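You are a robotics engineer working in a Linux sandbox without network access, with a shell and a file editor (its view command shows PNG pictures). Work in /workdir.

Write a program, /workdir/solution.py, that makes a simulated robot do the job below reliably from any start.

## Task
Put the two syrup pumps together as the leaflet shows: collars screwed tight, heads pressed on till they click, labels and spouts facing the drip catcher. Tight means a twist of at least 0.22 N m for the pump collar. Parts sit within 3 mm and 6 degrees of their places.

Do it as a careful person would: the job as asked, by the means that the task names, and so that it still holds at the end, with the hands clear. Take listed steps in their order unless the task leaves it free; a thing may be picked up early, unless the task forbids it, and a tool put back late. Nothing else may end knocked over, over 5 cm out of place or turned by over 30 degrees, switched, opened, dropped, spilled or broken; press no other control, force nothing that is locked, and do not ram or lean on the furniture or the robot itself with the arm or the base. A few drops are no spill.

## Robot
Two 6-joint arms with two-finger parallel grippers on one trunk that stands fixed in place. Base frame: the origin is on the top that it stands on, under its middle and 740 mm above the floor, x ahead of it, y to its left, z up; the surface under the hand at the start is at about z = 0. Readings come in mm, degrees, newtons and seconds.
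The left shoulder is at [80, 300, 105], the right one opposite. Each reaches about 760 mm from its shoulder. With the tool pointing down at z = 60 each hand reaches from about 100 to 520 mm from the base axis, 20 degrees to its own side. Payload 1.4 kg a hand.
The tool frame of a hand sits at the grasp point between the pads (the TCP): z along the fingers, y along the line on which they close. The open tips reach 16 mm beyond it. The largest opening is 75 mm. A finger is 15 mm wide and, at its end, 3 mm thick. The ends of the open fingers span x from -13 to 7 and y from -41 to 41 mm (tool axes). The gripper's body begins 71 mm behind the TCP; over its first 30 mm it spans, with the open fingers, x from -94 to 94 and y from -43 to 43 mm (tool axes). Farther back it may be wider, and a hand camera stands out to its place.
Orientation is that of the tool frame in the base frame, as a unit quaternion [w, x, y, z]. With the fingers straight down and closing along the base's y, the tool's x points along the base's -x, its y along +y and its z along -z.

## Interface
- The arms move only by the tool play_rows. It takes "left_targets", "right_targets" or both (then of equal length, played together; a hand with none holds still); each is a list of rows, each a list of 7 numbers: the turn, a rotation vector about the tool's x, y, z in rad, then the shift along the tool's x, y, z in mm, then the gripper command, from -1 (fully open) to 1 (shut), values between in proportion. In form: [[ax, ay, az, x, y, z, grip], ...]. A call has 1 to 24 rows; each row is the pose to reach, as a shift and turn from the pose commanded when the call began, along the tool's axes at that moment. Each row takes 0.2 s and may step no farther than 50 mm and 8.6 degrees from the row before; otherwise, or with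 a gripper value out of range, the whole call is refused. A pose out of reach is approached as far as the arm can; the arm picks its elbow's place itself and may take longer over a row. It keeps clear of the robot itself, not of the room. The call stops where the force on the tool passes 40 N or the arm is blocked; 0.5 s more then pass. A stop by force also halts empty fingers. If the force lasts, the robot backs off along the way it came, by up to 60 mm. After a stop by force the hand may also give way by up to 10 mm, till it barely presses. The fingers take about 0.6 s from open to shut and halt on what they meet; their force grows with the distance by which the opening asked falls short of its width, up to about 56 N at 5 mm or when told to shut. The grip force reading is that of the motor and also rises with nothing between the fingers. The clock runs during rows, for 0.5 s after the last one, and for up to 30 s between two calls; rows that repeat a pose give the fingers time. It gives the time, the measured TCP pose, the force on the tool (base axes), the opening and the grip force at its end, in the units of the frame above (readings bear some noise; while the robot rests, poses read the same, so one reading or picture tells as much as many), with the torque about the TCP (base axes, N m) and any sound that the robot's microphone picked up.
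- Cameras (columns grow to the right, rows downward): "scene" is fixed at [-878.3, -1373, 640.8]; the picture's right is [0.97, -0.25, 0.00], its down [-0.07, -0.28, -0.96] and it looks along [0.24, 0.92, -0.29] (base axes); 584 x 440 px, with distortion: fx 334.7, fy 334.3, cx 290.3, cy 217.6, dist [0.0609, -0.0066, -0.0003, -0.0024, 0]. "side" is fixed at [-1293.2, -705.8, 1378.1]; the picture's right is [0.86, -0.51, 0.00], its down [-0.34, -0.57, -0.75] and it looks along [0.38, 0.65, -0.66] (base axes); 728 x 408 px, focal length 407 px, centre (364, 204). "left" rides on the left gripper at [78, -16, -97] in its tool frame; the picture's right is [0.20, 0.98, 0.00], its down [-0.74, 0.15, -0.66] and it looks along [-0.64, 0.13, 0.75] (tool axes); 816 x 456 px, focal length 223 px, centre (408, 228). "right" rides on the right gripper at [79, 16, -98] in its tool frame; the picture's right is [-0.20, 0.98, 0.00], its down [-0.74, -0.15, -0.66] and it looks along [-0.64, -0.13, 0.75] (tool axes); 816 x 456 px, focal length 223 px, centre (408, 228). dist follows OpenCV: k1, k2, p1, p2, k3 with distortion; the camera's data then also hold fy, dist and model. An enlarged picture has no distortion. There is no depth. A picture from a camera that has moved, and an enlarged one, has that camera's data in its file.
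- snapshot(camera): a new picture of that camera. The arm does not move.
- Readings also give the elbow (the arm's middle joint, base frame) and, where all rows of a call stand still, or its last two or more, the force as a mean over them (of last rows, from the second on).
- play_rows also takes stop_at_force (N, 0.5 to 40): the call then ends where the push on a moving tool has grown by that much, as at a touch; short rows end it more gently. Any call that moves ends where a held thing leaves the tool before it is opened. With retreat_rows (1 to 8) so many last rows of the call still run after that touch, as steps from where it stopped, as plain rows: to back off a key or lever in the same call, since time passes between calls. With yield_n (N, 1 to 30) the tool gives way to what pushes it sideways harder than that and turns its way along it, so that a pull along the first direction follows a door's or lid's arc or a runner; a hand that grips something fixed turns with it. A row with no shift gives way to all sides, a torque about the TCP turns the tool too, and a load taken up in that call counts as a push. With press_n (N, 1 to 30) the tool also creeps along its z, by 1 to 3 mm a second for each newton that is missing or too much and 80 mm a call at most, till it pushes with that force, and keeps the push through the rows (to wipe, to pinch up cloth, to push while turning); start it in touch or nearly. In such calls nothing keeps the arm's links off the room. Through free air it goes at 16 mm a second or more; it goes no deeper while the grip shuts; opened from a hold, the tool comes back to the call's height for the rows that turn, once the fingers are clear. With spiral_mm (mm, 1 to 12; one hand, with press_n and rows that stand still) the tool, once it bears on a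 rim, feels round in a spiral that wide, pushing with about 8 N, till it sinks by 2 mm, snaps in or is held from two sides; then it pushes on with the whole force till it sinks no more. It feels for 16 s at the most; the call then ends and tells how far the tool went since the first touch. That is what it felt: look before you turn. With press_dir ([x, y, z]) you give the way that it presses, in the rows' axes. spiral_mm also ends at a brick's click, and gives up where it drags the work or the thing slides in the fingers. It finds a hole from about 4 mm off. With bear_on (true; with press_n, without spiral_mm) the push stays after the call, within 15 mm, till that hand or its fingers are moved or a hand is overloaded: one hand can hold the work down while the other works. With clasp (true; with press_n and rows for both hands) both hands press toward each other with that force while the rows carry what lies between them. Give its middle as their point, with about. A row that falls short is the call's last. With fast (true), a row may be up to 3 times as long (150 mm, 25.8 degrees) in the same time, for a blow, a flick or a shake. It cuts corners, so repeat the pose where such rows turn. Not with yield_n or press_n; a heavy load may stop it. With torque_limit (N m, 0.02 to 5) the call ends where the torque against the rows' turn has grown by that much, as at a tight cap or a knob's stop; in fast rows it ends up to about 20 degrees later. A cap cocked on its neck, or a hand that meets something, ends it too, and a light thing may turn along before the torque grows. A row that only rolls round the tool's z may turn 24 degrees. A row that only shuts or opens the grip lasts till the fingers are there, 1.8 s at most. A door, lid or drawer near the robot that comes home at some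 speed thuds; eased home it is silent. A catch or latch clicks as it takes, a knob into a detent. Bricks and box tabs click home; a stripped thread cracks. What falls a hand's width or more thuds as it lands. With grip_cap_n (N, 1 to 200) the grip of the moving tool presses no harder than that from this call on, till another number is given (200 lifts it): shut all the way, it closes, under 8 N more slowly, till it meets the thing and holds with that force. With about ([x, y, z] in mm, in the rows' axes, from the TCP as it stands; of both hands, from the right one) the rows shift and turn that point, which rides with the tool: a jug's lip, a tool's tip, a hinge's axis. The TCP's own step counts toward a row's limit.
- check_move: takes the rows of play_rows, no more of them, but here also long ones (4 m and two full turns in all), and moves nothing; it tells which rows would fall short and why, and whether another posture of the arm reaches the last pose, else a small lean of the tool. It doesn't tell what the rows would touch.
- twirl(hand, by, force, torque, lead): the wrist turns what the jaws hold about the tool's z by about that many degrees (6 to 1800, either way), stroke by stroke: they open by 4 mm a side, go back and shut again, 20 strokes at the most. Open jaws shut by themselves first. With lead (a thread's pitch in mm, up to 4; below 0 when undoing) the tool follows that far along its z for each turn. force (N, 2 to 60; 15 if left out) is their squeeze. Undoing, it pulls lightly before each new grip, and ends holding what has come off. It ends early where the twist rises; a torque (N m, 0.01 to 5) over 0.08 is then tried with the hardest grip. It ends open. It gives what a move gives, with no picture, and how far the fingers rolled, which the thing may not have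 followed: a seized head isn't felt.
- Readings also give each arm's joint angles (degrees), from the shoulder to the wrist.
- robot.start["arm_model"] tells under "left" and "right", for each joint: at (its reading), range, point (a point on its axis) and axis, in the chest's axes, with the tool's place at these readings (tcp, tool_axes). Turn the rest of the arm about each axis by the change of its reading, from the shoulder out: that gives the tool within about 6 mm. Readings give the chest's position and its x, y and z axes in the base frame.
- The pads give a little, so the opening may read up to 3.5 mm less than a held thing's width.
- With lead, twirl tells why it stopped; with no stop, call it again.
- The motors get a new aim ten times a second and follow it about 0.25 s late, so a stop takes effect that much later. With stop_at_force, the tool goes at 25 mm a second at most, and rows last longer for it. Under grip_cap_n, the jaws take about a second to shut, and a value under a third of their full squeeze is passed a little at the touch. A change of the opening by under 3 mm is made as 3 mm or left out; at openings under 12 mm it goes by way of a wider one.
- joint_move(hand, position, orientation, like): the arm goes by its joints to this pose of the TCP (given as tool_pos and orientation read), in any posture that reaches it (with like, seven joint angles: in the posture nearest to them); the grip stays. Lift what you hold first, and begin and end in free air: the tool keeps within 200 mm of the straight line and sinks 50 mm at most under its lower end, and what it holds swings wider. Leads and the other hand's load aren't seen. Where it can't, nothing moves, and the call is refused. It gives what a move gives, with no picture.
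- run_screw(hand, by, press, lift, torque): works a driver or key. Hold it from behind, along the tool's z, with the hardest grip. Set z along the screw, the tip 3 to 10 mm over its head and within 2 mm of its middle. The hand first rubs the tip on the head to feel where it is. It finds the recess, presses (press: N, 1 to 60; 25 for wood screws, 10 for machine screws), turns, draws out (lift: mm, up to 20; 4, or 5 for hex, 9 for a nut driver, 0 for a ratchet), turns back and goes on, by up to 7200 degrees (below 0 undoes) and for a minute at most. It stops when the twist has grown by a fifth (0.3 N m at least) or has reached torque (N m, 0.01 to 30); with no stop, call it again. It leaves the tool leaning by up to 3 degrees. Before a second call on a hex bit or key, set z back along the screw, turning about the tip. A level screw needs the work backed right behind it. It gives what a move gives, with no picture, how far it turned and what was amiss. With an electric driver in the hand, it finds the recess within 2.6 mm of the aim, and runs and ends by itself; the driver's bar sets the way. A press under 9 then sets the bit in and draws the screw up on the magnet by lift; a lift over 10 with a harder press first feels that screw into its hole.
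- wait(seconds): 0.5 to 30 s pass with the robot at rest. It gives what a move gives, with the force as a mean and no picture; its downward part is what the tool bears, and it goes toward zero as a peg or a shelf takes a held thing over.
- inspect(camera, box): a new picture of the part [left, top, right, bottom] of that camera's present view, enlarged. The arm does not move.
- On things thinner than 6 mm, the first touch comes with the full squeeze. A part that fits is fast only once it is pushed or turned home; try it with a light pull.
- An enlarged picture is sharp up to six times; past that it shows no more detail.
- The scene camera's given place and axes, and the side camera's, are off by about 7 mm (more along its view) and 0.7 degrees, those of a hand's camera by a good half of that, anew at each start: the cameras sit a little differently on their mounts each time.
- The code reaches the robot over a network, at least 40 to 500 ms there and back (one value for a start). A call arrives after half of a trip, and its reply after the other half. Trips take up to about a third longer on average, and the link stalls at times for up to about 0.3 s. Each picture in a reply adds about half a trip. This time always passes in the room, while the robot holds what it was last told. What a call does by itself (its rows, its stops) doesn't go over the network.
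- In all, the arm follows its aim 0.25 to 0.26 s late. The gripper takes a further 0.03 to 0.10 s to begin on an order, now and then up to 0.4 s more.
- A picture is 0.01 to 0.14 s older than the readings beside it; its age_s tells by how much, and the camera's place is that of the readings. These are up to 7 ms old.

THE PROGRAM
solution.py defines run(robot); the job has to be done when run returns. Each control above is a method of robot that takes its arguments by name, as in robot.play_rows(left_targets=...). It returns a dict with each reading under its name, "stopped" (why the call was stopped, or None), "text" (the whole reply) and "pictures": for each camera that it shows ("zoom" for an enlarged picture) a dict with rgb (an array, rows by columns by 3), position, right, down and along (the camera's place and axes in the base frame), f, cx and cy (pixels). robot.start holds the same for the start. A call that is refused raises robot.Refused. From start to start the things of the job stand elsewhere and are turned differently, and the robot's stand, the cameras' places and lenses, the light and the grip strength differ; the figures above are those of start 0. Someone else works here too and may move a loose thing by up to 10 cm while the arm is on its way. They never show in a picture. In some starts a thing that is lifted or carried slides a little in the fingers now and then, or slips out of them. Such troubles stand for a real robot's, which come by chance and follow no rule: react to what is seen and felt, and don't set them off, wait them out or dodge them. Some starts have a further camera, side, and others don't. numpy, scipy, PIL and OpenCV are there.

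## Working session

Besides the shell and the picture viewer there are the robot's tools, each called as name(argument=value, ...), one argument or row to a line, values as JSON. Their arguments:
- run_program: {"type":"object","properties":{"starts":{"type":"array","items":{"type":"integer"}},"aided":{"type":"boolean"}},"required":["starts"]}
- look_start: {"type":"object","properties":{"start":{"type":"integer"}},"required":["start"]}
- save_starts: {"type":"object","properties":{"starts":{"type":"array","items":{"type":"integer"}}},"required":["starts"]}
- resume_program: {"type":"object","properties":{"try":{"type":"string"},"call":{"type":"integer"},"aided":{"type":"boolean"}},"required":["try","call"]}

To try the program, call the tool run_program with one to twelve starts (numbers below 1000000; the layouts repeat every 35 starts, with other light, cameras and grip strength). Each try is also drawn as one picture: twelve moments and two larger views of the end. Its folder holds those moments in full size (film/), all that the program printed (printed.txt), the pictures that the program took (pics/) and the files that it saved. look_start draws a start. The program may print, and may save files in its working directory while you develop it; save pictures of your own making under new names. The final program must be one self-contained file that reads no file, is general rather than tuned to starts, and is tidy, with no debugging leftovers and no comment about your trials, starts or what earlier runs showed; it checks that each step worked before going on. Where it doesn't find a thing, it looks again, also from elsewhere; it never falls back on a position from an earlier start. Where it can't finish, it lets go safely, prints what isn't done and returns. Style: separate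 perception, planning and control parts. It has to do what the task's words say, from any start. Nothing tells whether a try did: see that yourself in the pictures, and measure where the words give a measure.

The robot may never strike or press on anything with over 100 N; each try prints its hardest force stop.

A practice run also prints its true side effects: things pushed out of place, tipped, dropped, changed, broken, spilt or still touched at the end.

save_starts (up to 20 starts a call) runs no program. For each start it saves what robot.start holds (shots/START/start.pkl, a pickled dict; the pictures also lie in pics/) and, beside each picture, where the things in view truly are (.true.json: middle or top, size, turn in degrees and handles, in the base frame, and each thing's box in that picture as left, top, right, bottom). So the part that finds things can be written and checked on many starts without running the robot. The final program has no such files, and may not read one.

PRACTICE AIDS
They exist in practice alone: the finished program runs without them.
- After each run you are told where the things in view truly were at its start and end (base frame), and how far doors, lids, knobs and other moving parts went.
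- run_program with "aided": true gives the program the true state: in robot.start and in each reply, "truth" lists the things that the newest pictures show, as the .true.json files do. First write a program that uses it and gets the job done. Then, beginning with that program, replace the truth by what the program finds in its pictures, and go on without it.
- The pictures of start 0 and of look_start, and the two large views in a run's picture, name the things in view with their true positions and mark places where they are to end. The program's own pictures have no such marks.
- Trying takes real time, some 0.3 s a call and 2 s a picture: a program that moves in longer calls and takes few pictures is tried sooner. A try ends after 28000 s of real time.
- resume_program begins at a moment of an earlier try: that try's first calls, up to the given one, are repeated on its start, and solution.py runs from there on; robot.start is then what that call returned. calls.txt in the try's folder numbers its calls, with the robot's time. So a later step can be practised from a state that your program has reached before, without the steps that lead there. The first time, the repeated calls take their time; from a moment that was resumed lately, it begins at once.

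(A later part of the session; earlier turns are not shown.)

```bash
cd /workdir && cat src/c_calibration.py src/d_fitting.py
```

```text
# ======================================================================================
# Perception: pictures and self-calibration
# ======================================================================================

CAMERA_MOUNT = {
    "left": pose(Rotation.from_matrix([[0.2030, -0.7384, -0.6431], [0.9792, 0.1531, 0.1332],
                                       [0.0, -0.6567, 0.7541]]).as_matrix(), (78.85, -15.65, -97.15)),
    "right": pose(Rotation.from_matrix([[-0.2030, -0.7384, -0.6431], [0.9792, -0.1531, -0.1332],
                                        [0.0, -0.6567, 0.7541]]).as_matrix(), (78.55, 17.85, -98.75)),
}
WIDE_SIZE, WIDE_FOCAL = np.array([816, 456]), 223.0


@dataclass
class View:
    """One picture of a hand camera, with the state of that arm."""
    hand: str
    rgb: np.ndarray
    focal: float
    centre: np.ndarray
    joints: np.ndarray
    play: float
    opening: float
    camera: np.ndarray = None
    mount: np.ndarray = None
    robot: list = ()
    cache: dict = field(default_factory=dict)

    @property
    def eye(self):
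        return self.camera[:3, 3]

    def own_hand(self):
        return hand_bodies(self.camera @ inverse(self.mount), self.opening)

    def project(self, points):
        """Pixel coordinates (OpenCV's convention) and depths of base-frame points."""
        local = (points - self.camera[:3, 3]) @ self.camera[:3, :3]
        depth = local[..., 2]
        return local[..., :2] / np.maximum(depth, 1.0)[..., None] * self.focal + self.centre, depth

    def rays(self, pixels):
        """Directions, in the camera's frame, of the rays through pixels."""
        flat = (np.asarray(pixels, float) - self.centre) / self.focal
        return unit(np.concatenate([flat, np.ones(flat.shape[:-1] + (1,))], -1))

    def inside(self, pixels, depth, border=2.0):
        size = np.array(self.rgb.shape[1::-1])
        return (depth > 20) & ((pixels >= border) & (pixels <= size - 1 - border)).all(-1)


def covered(view, bodies, grow=0):
    """The pixels that the outlines of the bodies' solids enclose."""
    mask = np.zeros(view.rgb.shape[:2], np.uint8)
    for body in bodies:
        for points in body.shape.skins:
            pixels, depth = view.project(apply(body.pose, points))
            if (depth > 8).sum() > 2:
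                cv2.fillConvexPoly(mask, cv2.convexHull(np.round(pixels[depth > 8]).astype(np.int32)), 1)
    return cv2.dilate(mask, np.ones((2 * grow + 1,) * 2, np.uint8)) > 0


class ArmModel:
    """How one arm and its camera truly stand for given motor readings.

    Each joint has an offset, bends under gravity and has some play; the camera sits a
    little off its nominal mount, and so does the arm's base.
    """
    OFFSET, CAMERA, BEND, PLAY, BASE = (slice(6 * k, 6 * k + 6) for k in range(5))
    EXPECTED = np.array([0] * 12 + [0, 0.045, 0.05, 0.33, 0.55, 0.5] + [0.12, 0.15, 0.12, 0.1, 0.1, 0.02]
                        + [0, -1.0, 0, 0, 0, 0])
    SPREAD = np.array([1.0, 1.0, 1.0, 2.0, 2.0, 2.0] + [0.4] * 3 + [3.0] * 3 + [1e-3, 0.01, 0.02, 0.06, 0.2, 0.2]
                      + [0.04, 0.01, 0.01, 0.01, 0.05, 0.02] + [0.5, 0.5, 0.01, 4.0, 4.0, 1.5])

    def __init__(self, hand, values=EXPECTED):
        self.hand, self.values = hand, values.copy()

    def joint_error(self, joints, play):
        load = gravity_torques(self.hand, joints)
        side = np.tanh(load / [1.0, 0.5, 0.5, 0.05, 0.05, 0.05])
        side[..., 0] = play
        return self.values[self.OFFSET] + self.values[self.BEND] * load + self.values[self.PLAY] * side

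    def mount(self):
        return CAMERA_MOUNT[self.hand] @ small_motion(self.values[self.CAMERA])

    def base(self):
        foot = arm_base(self.hand) * (1, 1, 0)
        return shift(*foot) @ small_motion(self.values[self.BASE]) @ shift(*-foot)

    def tool(self, joints, play=0.0):
        return self.base() @ tool_pose(self.hand, joints + self.joint_error(joints, play))

    def camera(self, joints, play=0.0):
        return self.tool(joints, play) @ self.mount()

    def motor_angles(self, tool, play=0.0):
        """The readings at which the tool truly has the given poses."""
        true = joint_angles(self.hand, inverse(self.base()) @ tool)
        return true - self.joint_error(true - self.joint_error(true, play), play)


def find_features(view):
    """Rays and descriptors of the room's features, taken from an angle-true copy of a wide view."""
    scale, half = 600.0, np.array([376.0, 260.0])
    grid = (np.stack(np.meshgrid(np.arange(2 * half[0]), np.arange(2 * half[1])), -1) - half) / scale

    def flat(points):
        return 2 * points / (1 - (points ** 2).sum(-1, keepdims=True))

    source = (flat(grid) * view.focal + view.centre).astype(np.float32)
    grey = cv2.remap(cv2.cvtColor(view.rgb, cv2.COLOR_RGB2GRAY), source, None, cv2.INTER_CUBIC)
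    free = cv2.remap(np.uint8(~covered(view, view.own_hand(), 8)), source, None, cv2.INTER_NEAREST)
    sift = cv2.SIFT_create(2000, contrastThreshold=0.015, enable_precise_upscale=True)
    points, descriptors = sift.detectAndCompute(grey, cv2.erode(free, np.ones((7, 7), np.uint8)))
    if descriptors is None:
        return np.zeros((0, 3)), np.zeros((0, 128), np.float32)
    pixels = flat((np.array([point.pt for point in points]) - half) / scale) * view.focal + view.centre
    return view.rays(pixels), np.sqrt(descriptors / descriptors.sum(1, keepdims=True))


def find_lines(view):
    """For each long straight edge: the normal of its plane through the camera, and its length."""
    found = cv2.createLineSegmentDetector().detect(cv2.cvtColor(view.rgb, cv2.COLOR_RGB2GRAY))[0]
    ends = np.zeros((0, 2, 2)) if found is None else found.reshape(-1, 2, 2)
    middle = ends.mean(1).astype(int)
    ends = ends[~covered(view, view.own_hand(), 8)[middle[:, 1], middle[:, 0]]]
    normals = np.cross(view.rays(ends[:, 0]), view.rays(ends[:, 1]))
    long = norm(normals) > 0.08
    return unit(normals[long]), norm(normals[long])


def match_features(first, second):
    """Pairs of rays that show the same feature and agree on one relative camera pose."""
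    if min(len(first[0]), len(second[0])) < 20:
        return None
    likeness = first[1] @ second[1].T
    rows, best = np.arange(len(likeness)), likeness.argmax(1)
    top, mutual = likeness[rows, best], likeness.argmax(0)[best] == rows
    likeness[rows, best] = 0
    distinct = mutual & (1 - top < 0.64 * (1 - likeness.max(1)))
    a, b = first[0][distinct], second[0][best[distinct]]
    if len(a) < 14:
        return None
    _, agree = cv2.findEssentialMat(a[:, :2] / a[:, 2:], b[:, :2] / b[:, 2:], np.eye(3),
                                    cv2.USAC_ACCURATE, 0.999, 2.0 / WIDE_FOCAL)
    if agree is None or agree.sum() < 12:
        return None
    return a[agree.ravel() > 0], b[agree.ravel() > 0]


class Calibration:
    """Fits both arm models to features shared by wide views and to the room's upright edges."""
    VIEW_SPREAD = np.array([0.04, 0.04, 0.05, 0.2, 0.2, 0.2])
    RAY_NOISE = 0.6 / WIDE_FOCAL

    def __init__(self):
        self.models = {hand: ArmModel(hand) for hand in HANDS}
        self.views, self.features, self.lines, self.pairs = [], [], [], []

    def add(self, view):
        features = find_features(view)
        for index, earlier in enumerate(self.features):
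            rays = match_features(earlier, features)
            if rays:
                self.pairs.append((index, len(self.views), *rays))
        self.views.append(view)
        self.features.append(features)
        self.lines.append(find_lines(view))

    def _cameras(self, values):
        cameras = np.zeros((len(self.views), 4, 4))
        for hand, own in zip(HANDS, values[:60].reshape(2, 30)):
            mine = [k for k, view in enumerate(self.views) if view.hand == hand]
            cameras[mine] = ArmModel(hand, own).camera(np.array([self.views[k].joints for k in mine]),
                                                       np.array([self.views[k].play for k in mine]))
        slack = values[60:].reshape(-1, 6)
        return pose(small_motion(slack)[:, :3, :3] @ cameras[:, :3, :3], cameras[:, :3, 3] + slack[:, 3:])

    def _epipolar_system(self, cameras, tolerance):
        """Normal equations of the matches for a small turn and shift of each camera."""
        hessian, gradient, misses = np.zeros((6 * len(cameras),) * 2), np.zeros(6 * len(cameras)), []
        for i, j, rays_i, rays_j in self.pairs:
            a, b = rays_i @ cameras[i, :3, :3].T, rays_j @ cameras[j, :3, :3].T
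            base = cameras[j, :3, 3] - cameras[i, :3, 3]
            normal, across_a, across_b = np.cross(a, b), np.cross(b, base), np.cross(base, a)
            size = np.sqrt((across_a ** 2 + across_b ** 2).sum(1) + 25.0)[:, None]
            miss = normal @ base / size[:, 0]
            by_shift = (normal - miss[:, None] * (np.cross(across_a, b) + np.cross(a, across_b)) / size) / size
            rows = np.hstack([np.radians(np.cross(a, across_a)) / size, -by_shift,
                              np.radians(np.cross(b, across_b)) / size, by_shift])
            weight = 1 / (1 + (miss / tolerance) ** 2) ** 2 / self.RAY_NOISE ** 2
            index = np.r_[6 * i:6 * i + 6, 6 * j:6 * j + 6]
            hessian[np.ix_(index, index)] += rows.T @ (rows * weight[:, None])
            gradient[index] += rows.T @ (miss * weight)
            misses.append(np.abs(miss))
        return hessian, gradient, np.concatenate(misses)

    def _add_plumb_lines(self, cameras, tolerance, hessian, gradient):
        for index, (normals, lengths) in enumerate(self.lines):
            turned = normals @ cameras[index, :3, :3].T
            rows, noise = np.radians(np.cross(turned, UP)), 0.0006 / np.minimum(lengths, 0.3)
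            weight = 1 / (1 + (turned[:, 2] / np.maximum(noise, tolerance / 3)) ** 2) ** 2 / noise ** 2
            own = slice(6 * index, 6 * index + 3)
            hessian[own, own] += rows.T @ (rows * weight[:, None])
            gradient[own] += rows.T @ (turned[:, 2] * weight)

    def lower(self, hand, depth):
        """Takes one arm, with all its views, to stand lower by some depth."""
        self.models[hand].values[ArmModel.BASE.stop - 1] -= depth
        for view in self.views:
            if view.hand == hand:
                view.camera = moved(view.camera, (0, 0, -depth))

    def solve(self):
        """Updates the arm models and the views' cameras; returns the typical miss in pixels."""
        if not self.pairs:
            return np.inf
        count = len(self.views)
        expected = np.concatenate([ArmModel.EXPECTED] * 2 + [np.zeros(6 * count)])
        spread = np.concatenate([ArmModel.SPREAD] * 2 + [self.VIEW_SPREAD] * count)
        values = expected.copy()
        for step in range(30):
            cameras = self._cameras(values)
            chain = np.column_stack([difference(self._cameras(values + 1e-3 * axis), cameras).ravel() / 1e-3
                                     for axis in np.eye(len(values))[:60]] + [np.eye(6 * count)])
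            tolerance = max(0.1 * 0.7 ** step, 1.3 * self.RAY_NOISE)
            hessian, gradient, misses = self._epipolar_system(cameras, tolerance)
            if tolerance < 0.05:
                self._add_plumb_lines(cameras, max(0.1 * 0.85 ** step, tolerance), hessian, gradient)
            trust = (1.3 * self.RAY_NOISE / tolerance) ** 2
            values -= np.linalg.solve(trust * chain.T @ hessian @ chain + np.diag(spread ** -2),
                                      trust * chain.T @ gradient + (values - expected) / spread ** 2)
        for hand, own in zip(HANDS, values[:60].reshape(2, 30)):
            self.models[hand].values = own.copy()
        for view, camera in zip(self.views, self._cameras(values)):
            view.camera, view.mount = camera, self.models[view.hand].mount()
        return float(np.median(misses) * WIDE_FOCAL)
# ======================================================================================
# Perception: measuring a pose by the edges in pictures
# ======================================================================================

RANDOM = np.random.default_rng(0)


@dataclass
class Fit:
    """A measured pose, the share of its edges that the pictures show, and how many were in sight."""
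    pose: np.ndarray
    support: float
    seen: int


def freedom(turns, shifts, axes=np.eye(3)):
    """Columns of likely turns (degrees) and shifts (mm) about and along the given axes."""
    columns = np.kron(np.eye(2), axes) * np.concatenate([turns, shifts])
    return columns[:, norm(columns.T) > 0]


def displaced(frame, pivot, motion):
    return shift(*pivot) @ small_motion(motion) @ shift(*-pivot) @ frame


def smoothed(view, step):
    octave = int(max(np.round(np.log2(step)), 0))
    if octave not in view.cache:
        view.cache[octave] = cv2.GaussianBlur(view.rgb, (0, 0), 0.7 * 2 ** octave)
    return view.cache[octave].astype(np.float32)


def edges_across(view, pixels, across, step, count=5):
    """Offsets (pixels) and strengths of the clearest picture edges along lines across the given points."""
    ticks, along = np.arange(-18, 19) * step, across[:, ::-1] * (1, -1)
    picture = smoothed(view, step)
    line = pixels[:, None] + ticks[:, None] * across[:, None]
    colours = np.array([cv2.remap(picture, (line + k * 1.6 * max(step, 1) * along[:, None]).astype(np.float32), None,
                                  cv2.INTER_LINEAR, borderMode=cv2.BORDER_REPLICATE) for k in (-1, 0, 1)])
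    slopes = (colours[:, :, 2:] - colours[:, :, :-2]) / min(step, 1)
    slope = norm(slopes.mean(0))
    clarity = slope * (slope / (norm(slopes).mean(0) + 1e-6)) ** 2 / (colours[1, :, 1:-1].mean(-1) + 50)
    before, here, after = slope[:, :-2], slope[:, 1:-1], slope[:, 2:]
    strengths = np.where((here > before) & (here >= after), 1 - 1 / (1 + (clarity[:, 1:-1] / 0.09) ** 2), 0)
    offsets = ticks[2:-2] + step * np.clip((before - after) / (2 * (before + after - 2 * here) - 1e-6), -1, 1)
    best = np.argsort(-strengths * (1 - 0.3 * np.abs(ticks[2:-2]) / ticks[-1]), axis=1)[:, :count]
    return np.take_along_axis(offsets, best, 1), np.take_along_axis(strengths, best, 1)


def visible_edges(view, body, occluders, most):
    """Edge points of the body that the view should show: places, pixels, pixel normals and pixels per mm."""
    scale = view.focal / max(view.project(body.middle)[1], 60.0)
    points, ways = body.shape.edges(apply(inverse(body.pose), view.eye), 3.0 / scale)
    points, ways = apply(body.pose, points), ways @ body.pose[:3, :3].T
    pixels, depth = view.project(points)
    along = view.project(points + ways)[0] - pixels
    keep = np.flatnonzero(view.inside(pixels, depth, 4.0) & (norm(along) > 0.15 * view.focal / np.maximum(depth, 1)))
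    keep = keep[::len(keep) // (2 * most) + 1]
    for other, margin in [(other, 0.5) for other in view.own_hand()] + [(body, -0.35)] + [
            (other, -0.35) for other in occluders]:
        keep = keep[~other.hides(points[keep], view.eye, margin)]
    return points[keep], pixels[keep], unit(along[keep])[:, ::-1] * (1, -1), view.focal / depth[keep]


def edge_clues(view, body, pivot, motions, share, occluders, most):
    """For the body's edge points: pixels moved per motion, nearby picture edges, and the noise to expect."""
    points, pixels, across, scale = visible_edges(view, body, occluders, most)
    if len(points) < 6:
        return None
    travel = np.cross(np.radians(motions[:3].T)[:, None], points - pivot) + motions[3:].T[:, None]
    rates = ((view.project(points + 0.01 * travel)[0] - pixels) * across).sum(-1).T / 0.01
    step = max(0.6, (2.5 * share * np.percentile(norm(rates), 90) + 3) / 16)
    offsets, strengths = edges_across(view, pixels, across, step)
    noise = np.maximum(np.hypot(0.55, 0.2 * scale), 0.7 * step)
    return rates / noise[:, None], offsets / noise[:, None], strengths, np.full(len(points), 1 / (2 + len(points) / 40))


def best_state(state, share, rates, offsets, strengths, weights):
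    """The motion, near the given one, that lays most edge points on picture edges."""
    strengths = strengths / (1 + 0.15 * strengths.sum(1, keepdims=True))

    def matches(steps, width):
        misses = offsets - (steps @ rates.T)[..., None]
        return misses, strengths * np.exp(-0.5 * (misses / width) ** 2)

    def scores(steps, likeness):
        return np.log(0.12 + likeness) @ weights - 0.5 * ((state + steps) ** 2).sum(1)

    ticks = np.arange(-30.0, 31.0)
    table = (strengths[:, None] * np.exp(-0.5 * ((offsets[:, None] - ticks[:, None]) / 2.0) ** 2)).sum(-1)
    steps = RANDOM.normal(size=(int(40 + 900 * share), len(state))) * share * 1.1
    steps[0] = 0
    cells = np.clip(np.round(steps @ rates.T).astype(int) + 30, 0, 60)
    steps = steps[np.argsort(-scores(steps, table[np.arange(len(table)), cells]))[:int(6 + 20 * share)]]
    products = (rates[:, :, None] * rates[:, None]).reshape(len(rates), -1)
    for width in (2.5, 2.0, 2.0, 1.5, 1.5, 1.2, 1.0, 1.0, 1.0, 1.0):
        misses, likeness = matches(steps, width)
        pull = likeness / (0.12 + likeness.sum(-1, keepdims=True)) * weights[:, None] / width ** 2
        stiffness = (pull.sum(-1) @ products).reshape(-1, len(state), len(state)) + np.eye(len(state))
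        force = (pull * misses).sum(-1) @ rates - state - steps
        steps = steps + 1.4 * np.linalg.solve(stiffness, force[..., None])[..., 0]
    return state + steps[np.argmax(scores(steps, matches(steps, 1.0)[1].sum(-1)))]


def fit_pose(body, motions, views, occluders=(), pivot=None, most=200):
    """Moves the body, within the given likely motions, till its edges lie on those of the views."""
    pivot = body.middle if pivot is None else pivot
    occluders = [other for other in occluders if norm(other.middle - body.middle) < other.shape.radius + 260]
    doubt = (np.radians(norm(motions[:3].T)) * body.shape.radius + norm(motions[3:].T)).max()
    shares = [1.0] + [0.3 ** k for k in range(1, 5) if doubt * 0.3 ** (k - 1) > 0.8] + [0.0]
    state = np.zeros(motions.shape[1])
    for share in shares:
        trial = Body(body.shape, displaced(body.pose, pivot, motions @ state))
        clues = [edge_clues(view, trial, pivot, motions, share, occluders, most) for view in views]
        if not any(clues):
            return Fit(body.pose, 0.0, 0)
        rates, offsets, strengths, weights = (np.concatenate(part) for part in zip(*filter(None, clues)))
        before, state = state, best_state(state, share, rates, offsets, strengths, weights)
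    misses = offsets - (rates @ (state - before))[:, None]
    shown = (strengths * np.exp(-0.5 * (misses / 1.3) ** 2)).max(1)
    return Fit(displaced(body.pose, pivot, motions @ state), float(np.average(shown, weights=weights)), len(shown))
```

```bash
cd /workdir && cat src/e_finding.py src/f_scene.py
```

```text
# ======================================================================================
# Perception: finding things by their colours
# ======================================================================================

TABLE, GREY, WHITE, DARK, BLUE, BROWN, YELLOW, SPECKLED = range(8)
LEVELS = np.array([4.0, 9.0, 15.0, 22.0, 30.0, 42.0, 56.0, 72.0, 95.0, 120.0])
CELL = 3.0
WORK_AREA = np.array([[-39.0, -780.0], [720.0, 840.0]])


@dataclass(frozen=True)
class Look:
    """How many things of a kind there are, and how they show.

    period: the turn after which one looks alike (0 if it is round). support: the share of its
    edges that pictures usually show. tilts: how it can rest, the usual way first.
    """
    count: int
    colour: int
    period: float
    support: float
    tilts: tuple = (0,)


LOOKS = {
    "leaflet": Look(2, WHITE, 360, 0.4),
    "brown jar": Look(1, BROWN, 90, 0.36),
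    "honey jar": Look(1, YELLOW, 90, 0.36),
    "drainer": Look(2, BLUE, 360, 0.48),
    "stand": Look(1, GREY, 360, 0.5),
    "catcher": Look(1, GREY, 180, 0.62, (0, 180)),
    "barrel": Look(2, WHITE, 0, 0.6, (85,)),
    "plunger": Look(2, WHITE, 0, 0.55, (0, 94)),
    "collar": Look(2, DARK, 0, 0.62, (0, 180, 90)),
    "head": Look(2, GREY, 360, 0.62, (0, 180, 110, -110)),
    "spring": Look(2, SPECKLED, 0, 0.42, (0, 90)),
}


def resting(kind, tilt=0.0, x=0.0, y=0.0, yaw=0.0):
    """The pose of a thing that lies on the table with its middle over (x, y)."""
    shape = SHAPES[kind]
    rotation = turn(2, yaw) @ turn(1 if kind == "head" else 0, tilt)
    middle = rotation @ shape.middle
    return pose(rotation, (x - middle[0], y - middle[1], -(shape.surface @ rotation[2]).min()))


def ramp(values, low, high):
    return np.clip((values - low) / (high - low), 0, 1)


def tones(view):
    """Brightness, redness and yellowness of each pixel, on logarithmic scales."""
    red, green, blue = np.moveaxis(np.log(smoothed(view, 1) + 4), -1, 0)
    return np.stack([(red + green + blue) / 3, red - green, green - blue], -1)


def robot_mask(view):
    if "robot" not in view.cache:
        view.cache["robot"] = covered(view, [*view.own_hand(), *view.robot], 3)
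    return view.cache["robot"]


def table_tone(view):
    """The typical tone of the table in a view."""
    pixels, depth = view.project(np.mgrid[0:440:8, -430:430:8, 0:1].reshape(3, -1).T.astype(float))
    column, row = np.round(pixels[view.inside(pixels, depth)]).astype(int).T
    free = ~robot_mask(view)[row, column]
    samples = tones(view)[row[free], column[free]] if free.sum() > 50 else tones(view)[::4, ::4].reshape(-1, 3)
    warm = samples[(np.abs(samples[:, 1] - 0.23) < 0.14) & (np.abs(samples[:, 2] - 0.37) < 0.14)]
    return np.median(warm if len(warm) > len(samples) / 5 else samples, 0)


def colour_shares(view):
    """How far each pixel has each of the colours, judged against the table's tone."""
    bright, red, yellow = np.moveaxis(tones(view) - table_tone(view), -1, 0)
    detail = np.abs(bright - cv2.GaussianBlur(bright, (0, 0), 4.0))
    blue = ramp(-red, 0.19, 0.25)
    grey = ramp(-0.55 * red - 0.83 * yellow, 0.05, 0.15) * (1 - blue)
    return np.stack([1 - ramp(np.hypot(red, yellow), 0.06, 0.14), grey, grey * ramp(bright, -0.5, 0.1),
                     grey * ramp(-bright, -0.45, 0.1), blue,
                     ramp(red, 0.12, 0.25) * ramp(-red, -0.9, -0.7) * ramp(-yellow, -0.9, -0.65),
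                     ramp(yellow, 0.5, 0.8) * ramp(-red, -0.6, -0.4),
                     ramp(cv2.GaussianBlur(detail, (0, 0), 1.2), 0.04, 0.14) * ramp(-yellow, -0.25, -0.1) * (1 - blue)],
                    -1).astype(np.float32)


class Evidence:
    """The colours that several views agree on, at each cell and level over a part of the table."""

    def __init__(self, views, hidden=(), area=WORK_AREA):
        self.corner, self.size = area[0], ((area[1] - area[0]) / CELL).astype(int)
        self.cells = cells = np.moveaxis(np.indices(self.size), 0, -1) * CELL + self.corner
        self.taken = np.zeros(self.size, np.uint8)
        sums = np.zeros((len(LEVELS), *self.size, 9), np.float32)
        for view in views:
            free = np.float32(~(robot_mask(view) | covered(view, hidden, 2)))[..., None]
            shares = np.concatenate([colour_shares(view) * free, free], -1)
            slant = np.hypot(norm(cells - view.eye[:2]), view.eye[2])
            ahead = (cells - view.eye[:2]) @ view.camera[:2, 2] + (40 - view.eye[2]) * view.camera[2, 2] > 60
            weight = np.float32(ahead * np.minimum(1, 400 / slant) ** 3 * np.minimum(1, view.eye[2] / slant / 0.6))
            lens = np.array([[view.focal, 0, view.centre[0]], [0, view.focal, view.centre[1]], [0, 0, 1]])
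            for level, total in zip(LEVELS, sums):
                plane = np.column_stack([(0, CELL, 0), (CELL, 0, 0), np.append(self.corner, level) - view.eye])
                total += weight[..., None] * cv2.warpPerspective(
                    shares, lens @ view.camera[:3, :3].T @ plane, tuple(map(int, self.size[::-1])),
                    flags=cv2.INTER_LINEAR | cv2.WARP_INVERSE_MAP)
        self.seen = sums[..., -1]
        self.shares = np.moveaxis(sums[..., :-1] / (self.seen[..., None] + 0.02), -1, 0)
        self.ground = self.shares[TABLE] + self.shares[BLUE]

    def explain(self, thing):
        """Takes a known thing out of the evidence; only a drainer may have other things on it."""
        footprint = np.zeros(self.size, np.uint8)
        for skin in thing.shape.skins:
            outline = np.round((apply(thing.pose, skin)[:, :2] - self.corner) / CELL).astype(np.int32)
            cv2.fillConvexPoly(footprint, cv2.convexHull(np.ascontiguousarray(outline[:, ::-1])), 1)
        self.taken |= footprint
        self.shares[BLUE if thing.kind == "drainer" else slice(GREY, None)] *= ~ndimage.binary_dilation(footprint)

    def _mean(self, volume, cells, offsets):
        """Mean of a volume over offsets (x, y in mm and a level's number) from each cell."""
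        where = np.clip(cells[:, None] + np.round(offsets[:, :2] / CELL).astype(int), 0, self.size - 1)
        return volume[offsets[:, 2].astype(int), where[..., 0], where[..., 1]].mean(1)

    def candidates(self, kind, tilt, count):
        """The best places, as (score, pose), where the kind's colour fills its form and stops around it."""
        look, radius = LOOKS[kind], SHAPES[kind].radius
        inner, outer = template(kind, tilt)
        volume = self.shares[look.colour] ** 2
        surround = np.maximum(volume, 0.7 - self.ground)
        stride = max(int(radius / 45), 1)
        core = inner[np.argmin(norm(inner[:, :2]) + 0.01 * inner[:, 2])]
        likely = ndimage.maximum_filter(volume[int(core[2])], 2 * int(norm(core[:2]) / CELL) + 3) > 0.12
        cells = np.argwhere(likely[::stride, ::stride]) * stride
        period = look.period or (360 if tilt % 180 else 1)
        found = []
        for yaw in np.arange(0, period, np.clip(500 / radius, 4, 15)):
            within, around = inner @ turn(2, yaw).T, outer @ turn(2, yaw).T
            best = cells[np.argsort(self._mean(surround, cells, around[::10]) - self._mean(volume, cells, within[::8]))[:1000]]
            score = self._mean(volume, best, within) - self._mean(surround, best, around)
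            found += [(score[k], *best[k] * CELL + self.corner, yaw) for k in np.argsort(-score)[:500]]
        found, chosen = np.array(sorted(found, reverse=True)).reshape(-1, 4), []
        while len(found) and len(chosen) < count and found[0, 0] > 0.08:
            score, x, y, yaw = found[0]
            chosen.append((score, resting(kind, tilt, x, y, yaw)))
            found = found[(norm(found[:, 1:3] - (x, y)) > 0.6 * radius) | (np.abs(wrap(found[:, 3] - yaw, period)) > 50)]
        return chosen

    def clutter(self):
        """A body that encloses all that is neither bare table nor explained."""
        unknown = ~ndimage.binary_dilation(self.taken, iterations=4) & (self.seen[0] > 0.05)
        filled = np.logical_and.accumulate(self.shares[TABLE, :7] < 0.25) & unknown
        filled = ndimage.binary_opening(filled, np.ones((1, 4, 4)))[:, ::2, ::2]
        heights = np.where(filled, LEVELS[:7, None, None] + 5, -1).max(0)
        return Body(Relief(heights, 2 * CELL), shift(*self.corner))


class Relief(Shape):
    """A shape given by its height over each cell of a grid."""

    def __init__(self, heights, step):
        levels = np.arange(0, 96, step)
        self.heights, self.step = heights, step
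        self.grid = np.float32((ndimage.distance_transform_edt(levels > heights[..., None]) - 0.5) * step)
        self.low, self.high = np.zeros(3), (np.array(self.grid.shape) - 1) * step
        self.middle, self.radius = self.high / 2, norm(self.high) / 2


@lru_cache(maxsize=None)
def template(kind, tilt):
    """Offsets (x, y, level's number) that lie within a resting thing, and just around it."""
    shape, frame = SHAPES[kind], resting(kind, tilt)
    ticks = np.linspace(-1, 1, 121) * (shape.radius + 12)
    offsets = np.stack(np.meshgrid(ticks, ticks, np.arange(len(LEVELS)), indexing="ij"), -1).reshape(-1, 3)
    points = apply(inverse(frame), np.column_stack([offsets[:, :2], LEVELS[offsets[:, 2].astype(int)]]))
    distance = np.min([solid.distance(points) for solid in shape.solids], 0)
    inside = distance < -0.5
    footprint = np.repeat(distance.reshape(-1, len(LEVELS)).min(1), len(LEVELS))
    around = (footprint > 4) & (footprint < 12) & np.isin(offsets[:, 2], np.unique(offsets[inside, 2])[:3])
    if kind == "leaflet":
        front = (points[:, 1] < -65) & (offsets[:, 2] == 0)
        inside, around = (distance < 1.5) & front, (footprint > 4) & (footprint < 25) & front
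    if kind == "plunger":
        inside &= points[:, 2] > 28
        around = (distance > 3) & (distance < 8) & (points[:, 2] > 28)
    if kind == "head" and tilt == 0:
        spout_level = LEVELS[offsets[:, 2].astype(int)] == 22
        inside, around = inside & spout_level, (distance > 3) & (distance < 10) & spout_level
    pick = np.random.default_rng(0).choice
    return offsets[pick(np.flatnonzero(inside), 120)], offsets[pick(np.flatnonzero(around), 120)]
# ======================================================================================
# Perception: the things on the table
# ======================================================================================

JARS = ("brown jar", "honey jar")


@dataclass(eq=False)
class Thing(Body):
    """A body of a known kind; fitted tells that it has reached its place in the assembly."""
    kind: str
    fitted: bool = False


def heading_axes(frame):
    """Axes whose z is vertical and whose x is the level direction across the frame's z."""
    across = np.cross(UP, frame[:3, 2]) if 20 < lean_of(frame) < 160 else frame[:3, 0] * (1, 1, 0)
    return np.column_stack([unit(across), np.cross(UP, unit(across)), UP])


def loose_freedom(thing, spread, height, lean):
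    """Likely motions of a thing that rests near its pose: spread and height in mm, lean in degrees."""
    lying, is_round = 20 < lean_of(thing.pose) < 160, LOOKS[thing.kind].period == 0
    spin = 0.0 if is_round and not lying else min(np.degrees(1.3 * spread / thing.shape.radius), 10)
    return freedom([lean, 0.0 if is_round and lying else lean, spin], [spread, spread, height], heading_axes(thing.pose))


def overlap(first, second):
    """How deep the first body reaches into the second, taken without its hollows."""
    if norm(first.middle - second.middle) > first.shape.radius + second.shape.radius:
        return 0.0
    points = apply(inverse(second.pose), np.vstack([apply(first.pose, first.shape.surface), first.middle]))
    return -min(solid.distance(points).min() for solid in second.shape.solids)


def nearest_views(views, body, count):
    showing = [view for view in views if view.inside(*view.project(body.middle), border=-20)]
    return sorted(showing, key=lambda view: norm(view.eye - body.middle) / view.focal)[:count]


def label_votes(jar, views, occluders):
    """For each of a jar's four sides: how much of it the views show, and how white its label's place is."""
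    across, up = np.meshgrid(np.linspace(0.15, 0.85, 8), np.linspace(0.15, 0.85, 6))
    spots = LABEL[0] + np.outer(across, LABEL[1] - LABEL[0]) + np.outer(up, LABEL[3] - LABEL[0])
    votes = np.zeros((4, 2))
    for side, view in itertools.product(range(4), views):
        frame = jar.pose @ pose(turn(2, 90 * side))
        points = apply(frame, spots)
        pixels, depth = view.project(points)
        seen = view.inside(pixels, depth)
        for other in (*view.own_hand(), *view.robot, *occluders):
            seen[seen] = ~other.hides(points[seen], view.eye, 3.0)
        facing = -frame[:3, 1] @ unit(view.eye - points.mean(0))
        if facing > 0.15 and seen.sum() > 5:
            colours = view.rgb[tuple(np.round(pixels[seen]).astype(int).T[::-1])] + 4.0
            weight = seen.mean() * min(facing * view.focal / depth.mean() * 4, 1) ** 2
            votes[side] += weight * np.array([1, np.mean(colours[:, 2] / colours[:, 0] > 0.55)])
    return votes


def label_side(votes):
    """The side of a jar that most likely has the label, and by how much it beats the next."""
    scores = np.minimum(votes[:, 0], 1.5) * (votes[:, 1] / (votes[:, 0] + 1e-6) - 0.45)
    second, first = np.argsort(scores)[-2:]
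    return first, scores[first] - scores[second]


class Scene:
    """All that is known to be on the table."""

    def __init__(self):
        self.things, self.clutter, self.extent = [], None, None

    def of(self, *kinds):
        return [thing for thing in self.things if thing.kind in kinds]

    def others(self, *things):
        return [other for other in self.things if other not in things]

    def obstacles(self, *without):
        return self.others(*without) + ROBOT_BASE + ([self.clutter] if self.clutter else [])

    def move(self, thing, frame):
        """Gives a thing a new pose; what has been fitted to the stand goes along with it."""
        for part in self.things if thing.kind == "stand" else ():
            if part.fitted:
                part.pose = frame @ inverse(thing.pose) @ part.pose
        thing.pose = frame

    def evidence(self, views, area=WORK_AREA):
        evidence = Evidence(views, self.of("leaflet", *JARS), area)
        for thing in self.things:
            evidence.explain(thing)
        return evidence

    def _guesses(self, kind, evidence, tilts):
        guesses = [guess for tilt in tilts for guess in evidence.candidates(kind, tilt, 4 + 3 * LOOKS[kind].count)]
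        if kind == "plunger":
            sockets = [drainer.pose @ shift(DRAINER_SOCKET_X, 0, DRAINER_FLOOR) for drainer in self.of("drainer")]
            guesses = [(0.5, socket) for socket in sockets] + [
                guess for guess in guesses if all(norm((guess[1] - socket)[:2, 3]) > 20 for socket in sockets)]
        return [(score, Thing(SHAPES[kind], frame, kind)) for score, frame in guesses]

    def _refined(self, guess, views):
        """The guess fitted to the views, and its support as a share of what is usual."""
        look, views = LOOKS[guess.kind], nearest_views(views, guess, 9)
        height, lean = {"barrel": (4, 5), "head": (5, 3)}.get(guess.kind, (2.5, 0.3))
        for spread, needed in ((np.clip(guess.shape.radius / 10, 4, 12), 0.55), (3, 0)):
            fit = fit_pose(guess, loose_freedom(guess, spread, height, lean), views, self.things, most=100)
            guess, support = replace(guess, pose=fit.pose), fit.support / look.support * (fit.seen > 30)
            if support < needed:
                break
        return guess, support

    def _best_apart(self, found, count):
        """The best of the found things that leave room for each other and for the known ones."""
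        chosen = []
        for _, support, thing in sorted(found, key=lambda entry: -entry[0]):
            rivals = [other for other in self.things if (thing.kind, other.kind) != ("plunger", "drainer")]
            rivals += [other for _, other in chosen]
            if support > 0.68 and len(chosen) < count and all(
                    overlap(thing, other) < 4 and norm(thing.middle - other.middle) > 10 for other in rivals):
                chosen.append((support, thing))
        return chosen

    def search(self, kind, evidence, views, tilts):
        """Adds the things of a kind that are missing, as far as the views show them."""
        look, guesses, found = LOOKS[kind], self._guesses(kind, evidence, tilts), []
        missing = look.count - len(self.of(kind))
        for attempt, share in enumerate((0, 1 / 2, 1 / 4, 3 / 4, 0, 1 / 2)):
            for score, guess in guesses:
                jitter = RANDOM.normal(size=6) * (0, 0, 3, 2, 2, 0) * attempt + (0, 0, share * look.period, 0, 0, 0)
                pivot = guess.pose[:3, 3] if kind == "head" else guess.middle
                thing, support = self._refined(replace(guess, pose=displaced(guess.pose, pivot, jitter)), views)
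                found.append((support + 0.6 * score, support, thing))
            chosen = self._best_apart(found, missing)
            sure = [thing for support, thing in chosen if support > 1]
            if kind == "leaflet" or (len(sure) == missing and kind not in JARS):
                break
            guesses = guesses[:1] if sure and kind in JARS else [
                (score, guess) for score, guess in guesses if score > 0.5 * guesses[0][0]
                and all(norm(guess.middle - thing.middle) > thing.shape.radius for thing in sure)]
        for _, thing in chosen:
            self.things.append(thing)
            evidence.explain(thing)

    def missing(self):
        return [kind for kind in ("stand", *HOLDS) if len(self.of(kind)) < LOOKS[kind].count]

    def take_stock(self, kinds, views, area=WORK_AREA, any_way_up=False):
        """Searches the views for the things of some kinds that are missing."""
        evidence = self.evidence(views, area)
        for kind in kinds:
            if len(self.of(kind)) < LOOKS[kind].count:
                self.search(kind, evidence, views, LOOKS[kind].tilts[:None if any_way_up else 1])

    def table_level(self, views):
        """How high some views place the feet of the known things."""
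        fits = [fit_pose(thing, loose_freedom(thing, 3, 3, 0.3), nearest_views(views, thing, 6), self.others(thing))
                for thing in self.of(*JARS, "drainer", "stand", "catcher")]
        return np.median([0.0] + [fit.pose[2, 3] for fit in fits if fit.support > 0.35 and fit.seen > 100])

    def map_the_rest(self, views):
        """Notes what else lies about, and how far the parts are spread over the table."""
        self.clutter = self.evidence(views).clutter()
        places = np.array([thing.middle[:2] for thing in self.things if thing.kind in HOLDS] + [[150, 0], [400, 0]])
        self.extent = np.array([[120, places[:, 1].min()], [min(places[:, 0].max(), 520), places[:, 1].max()]])
```

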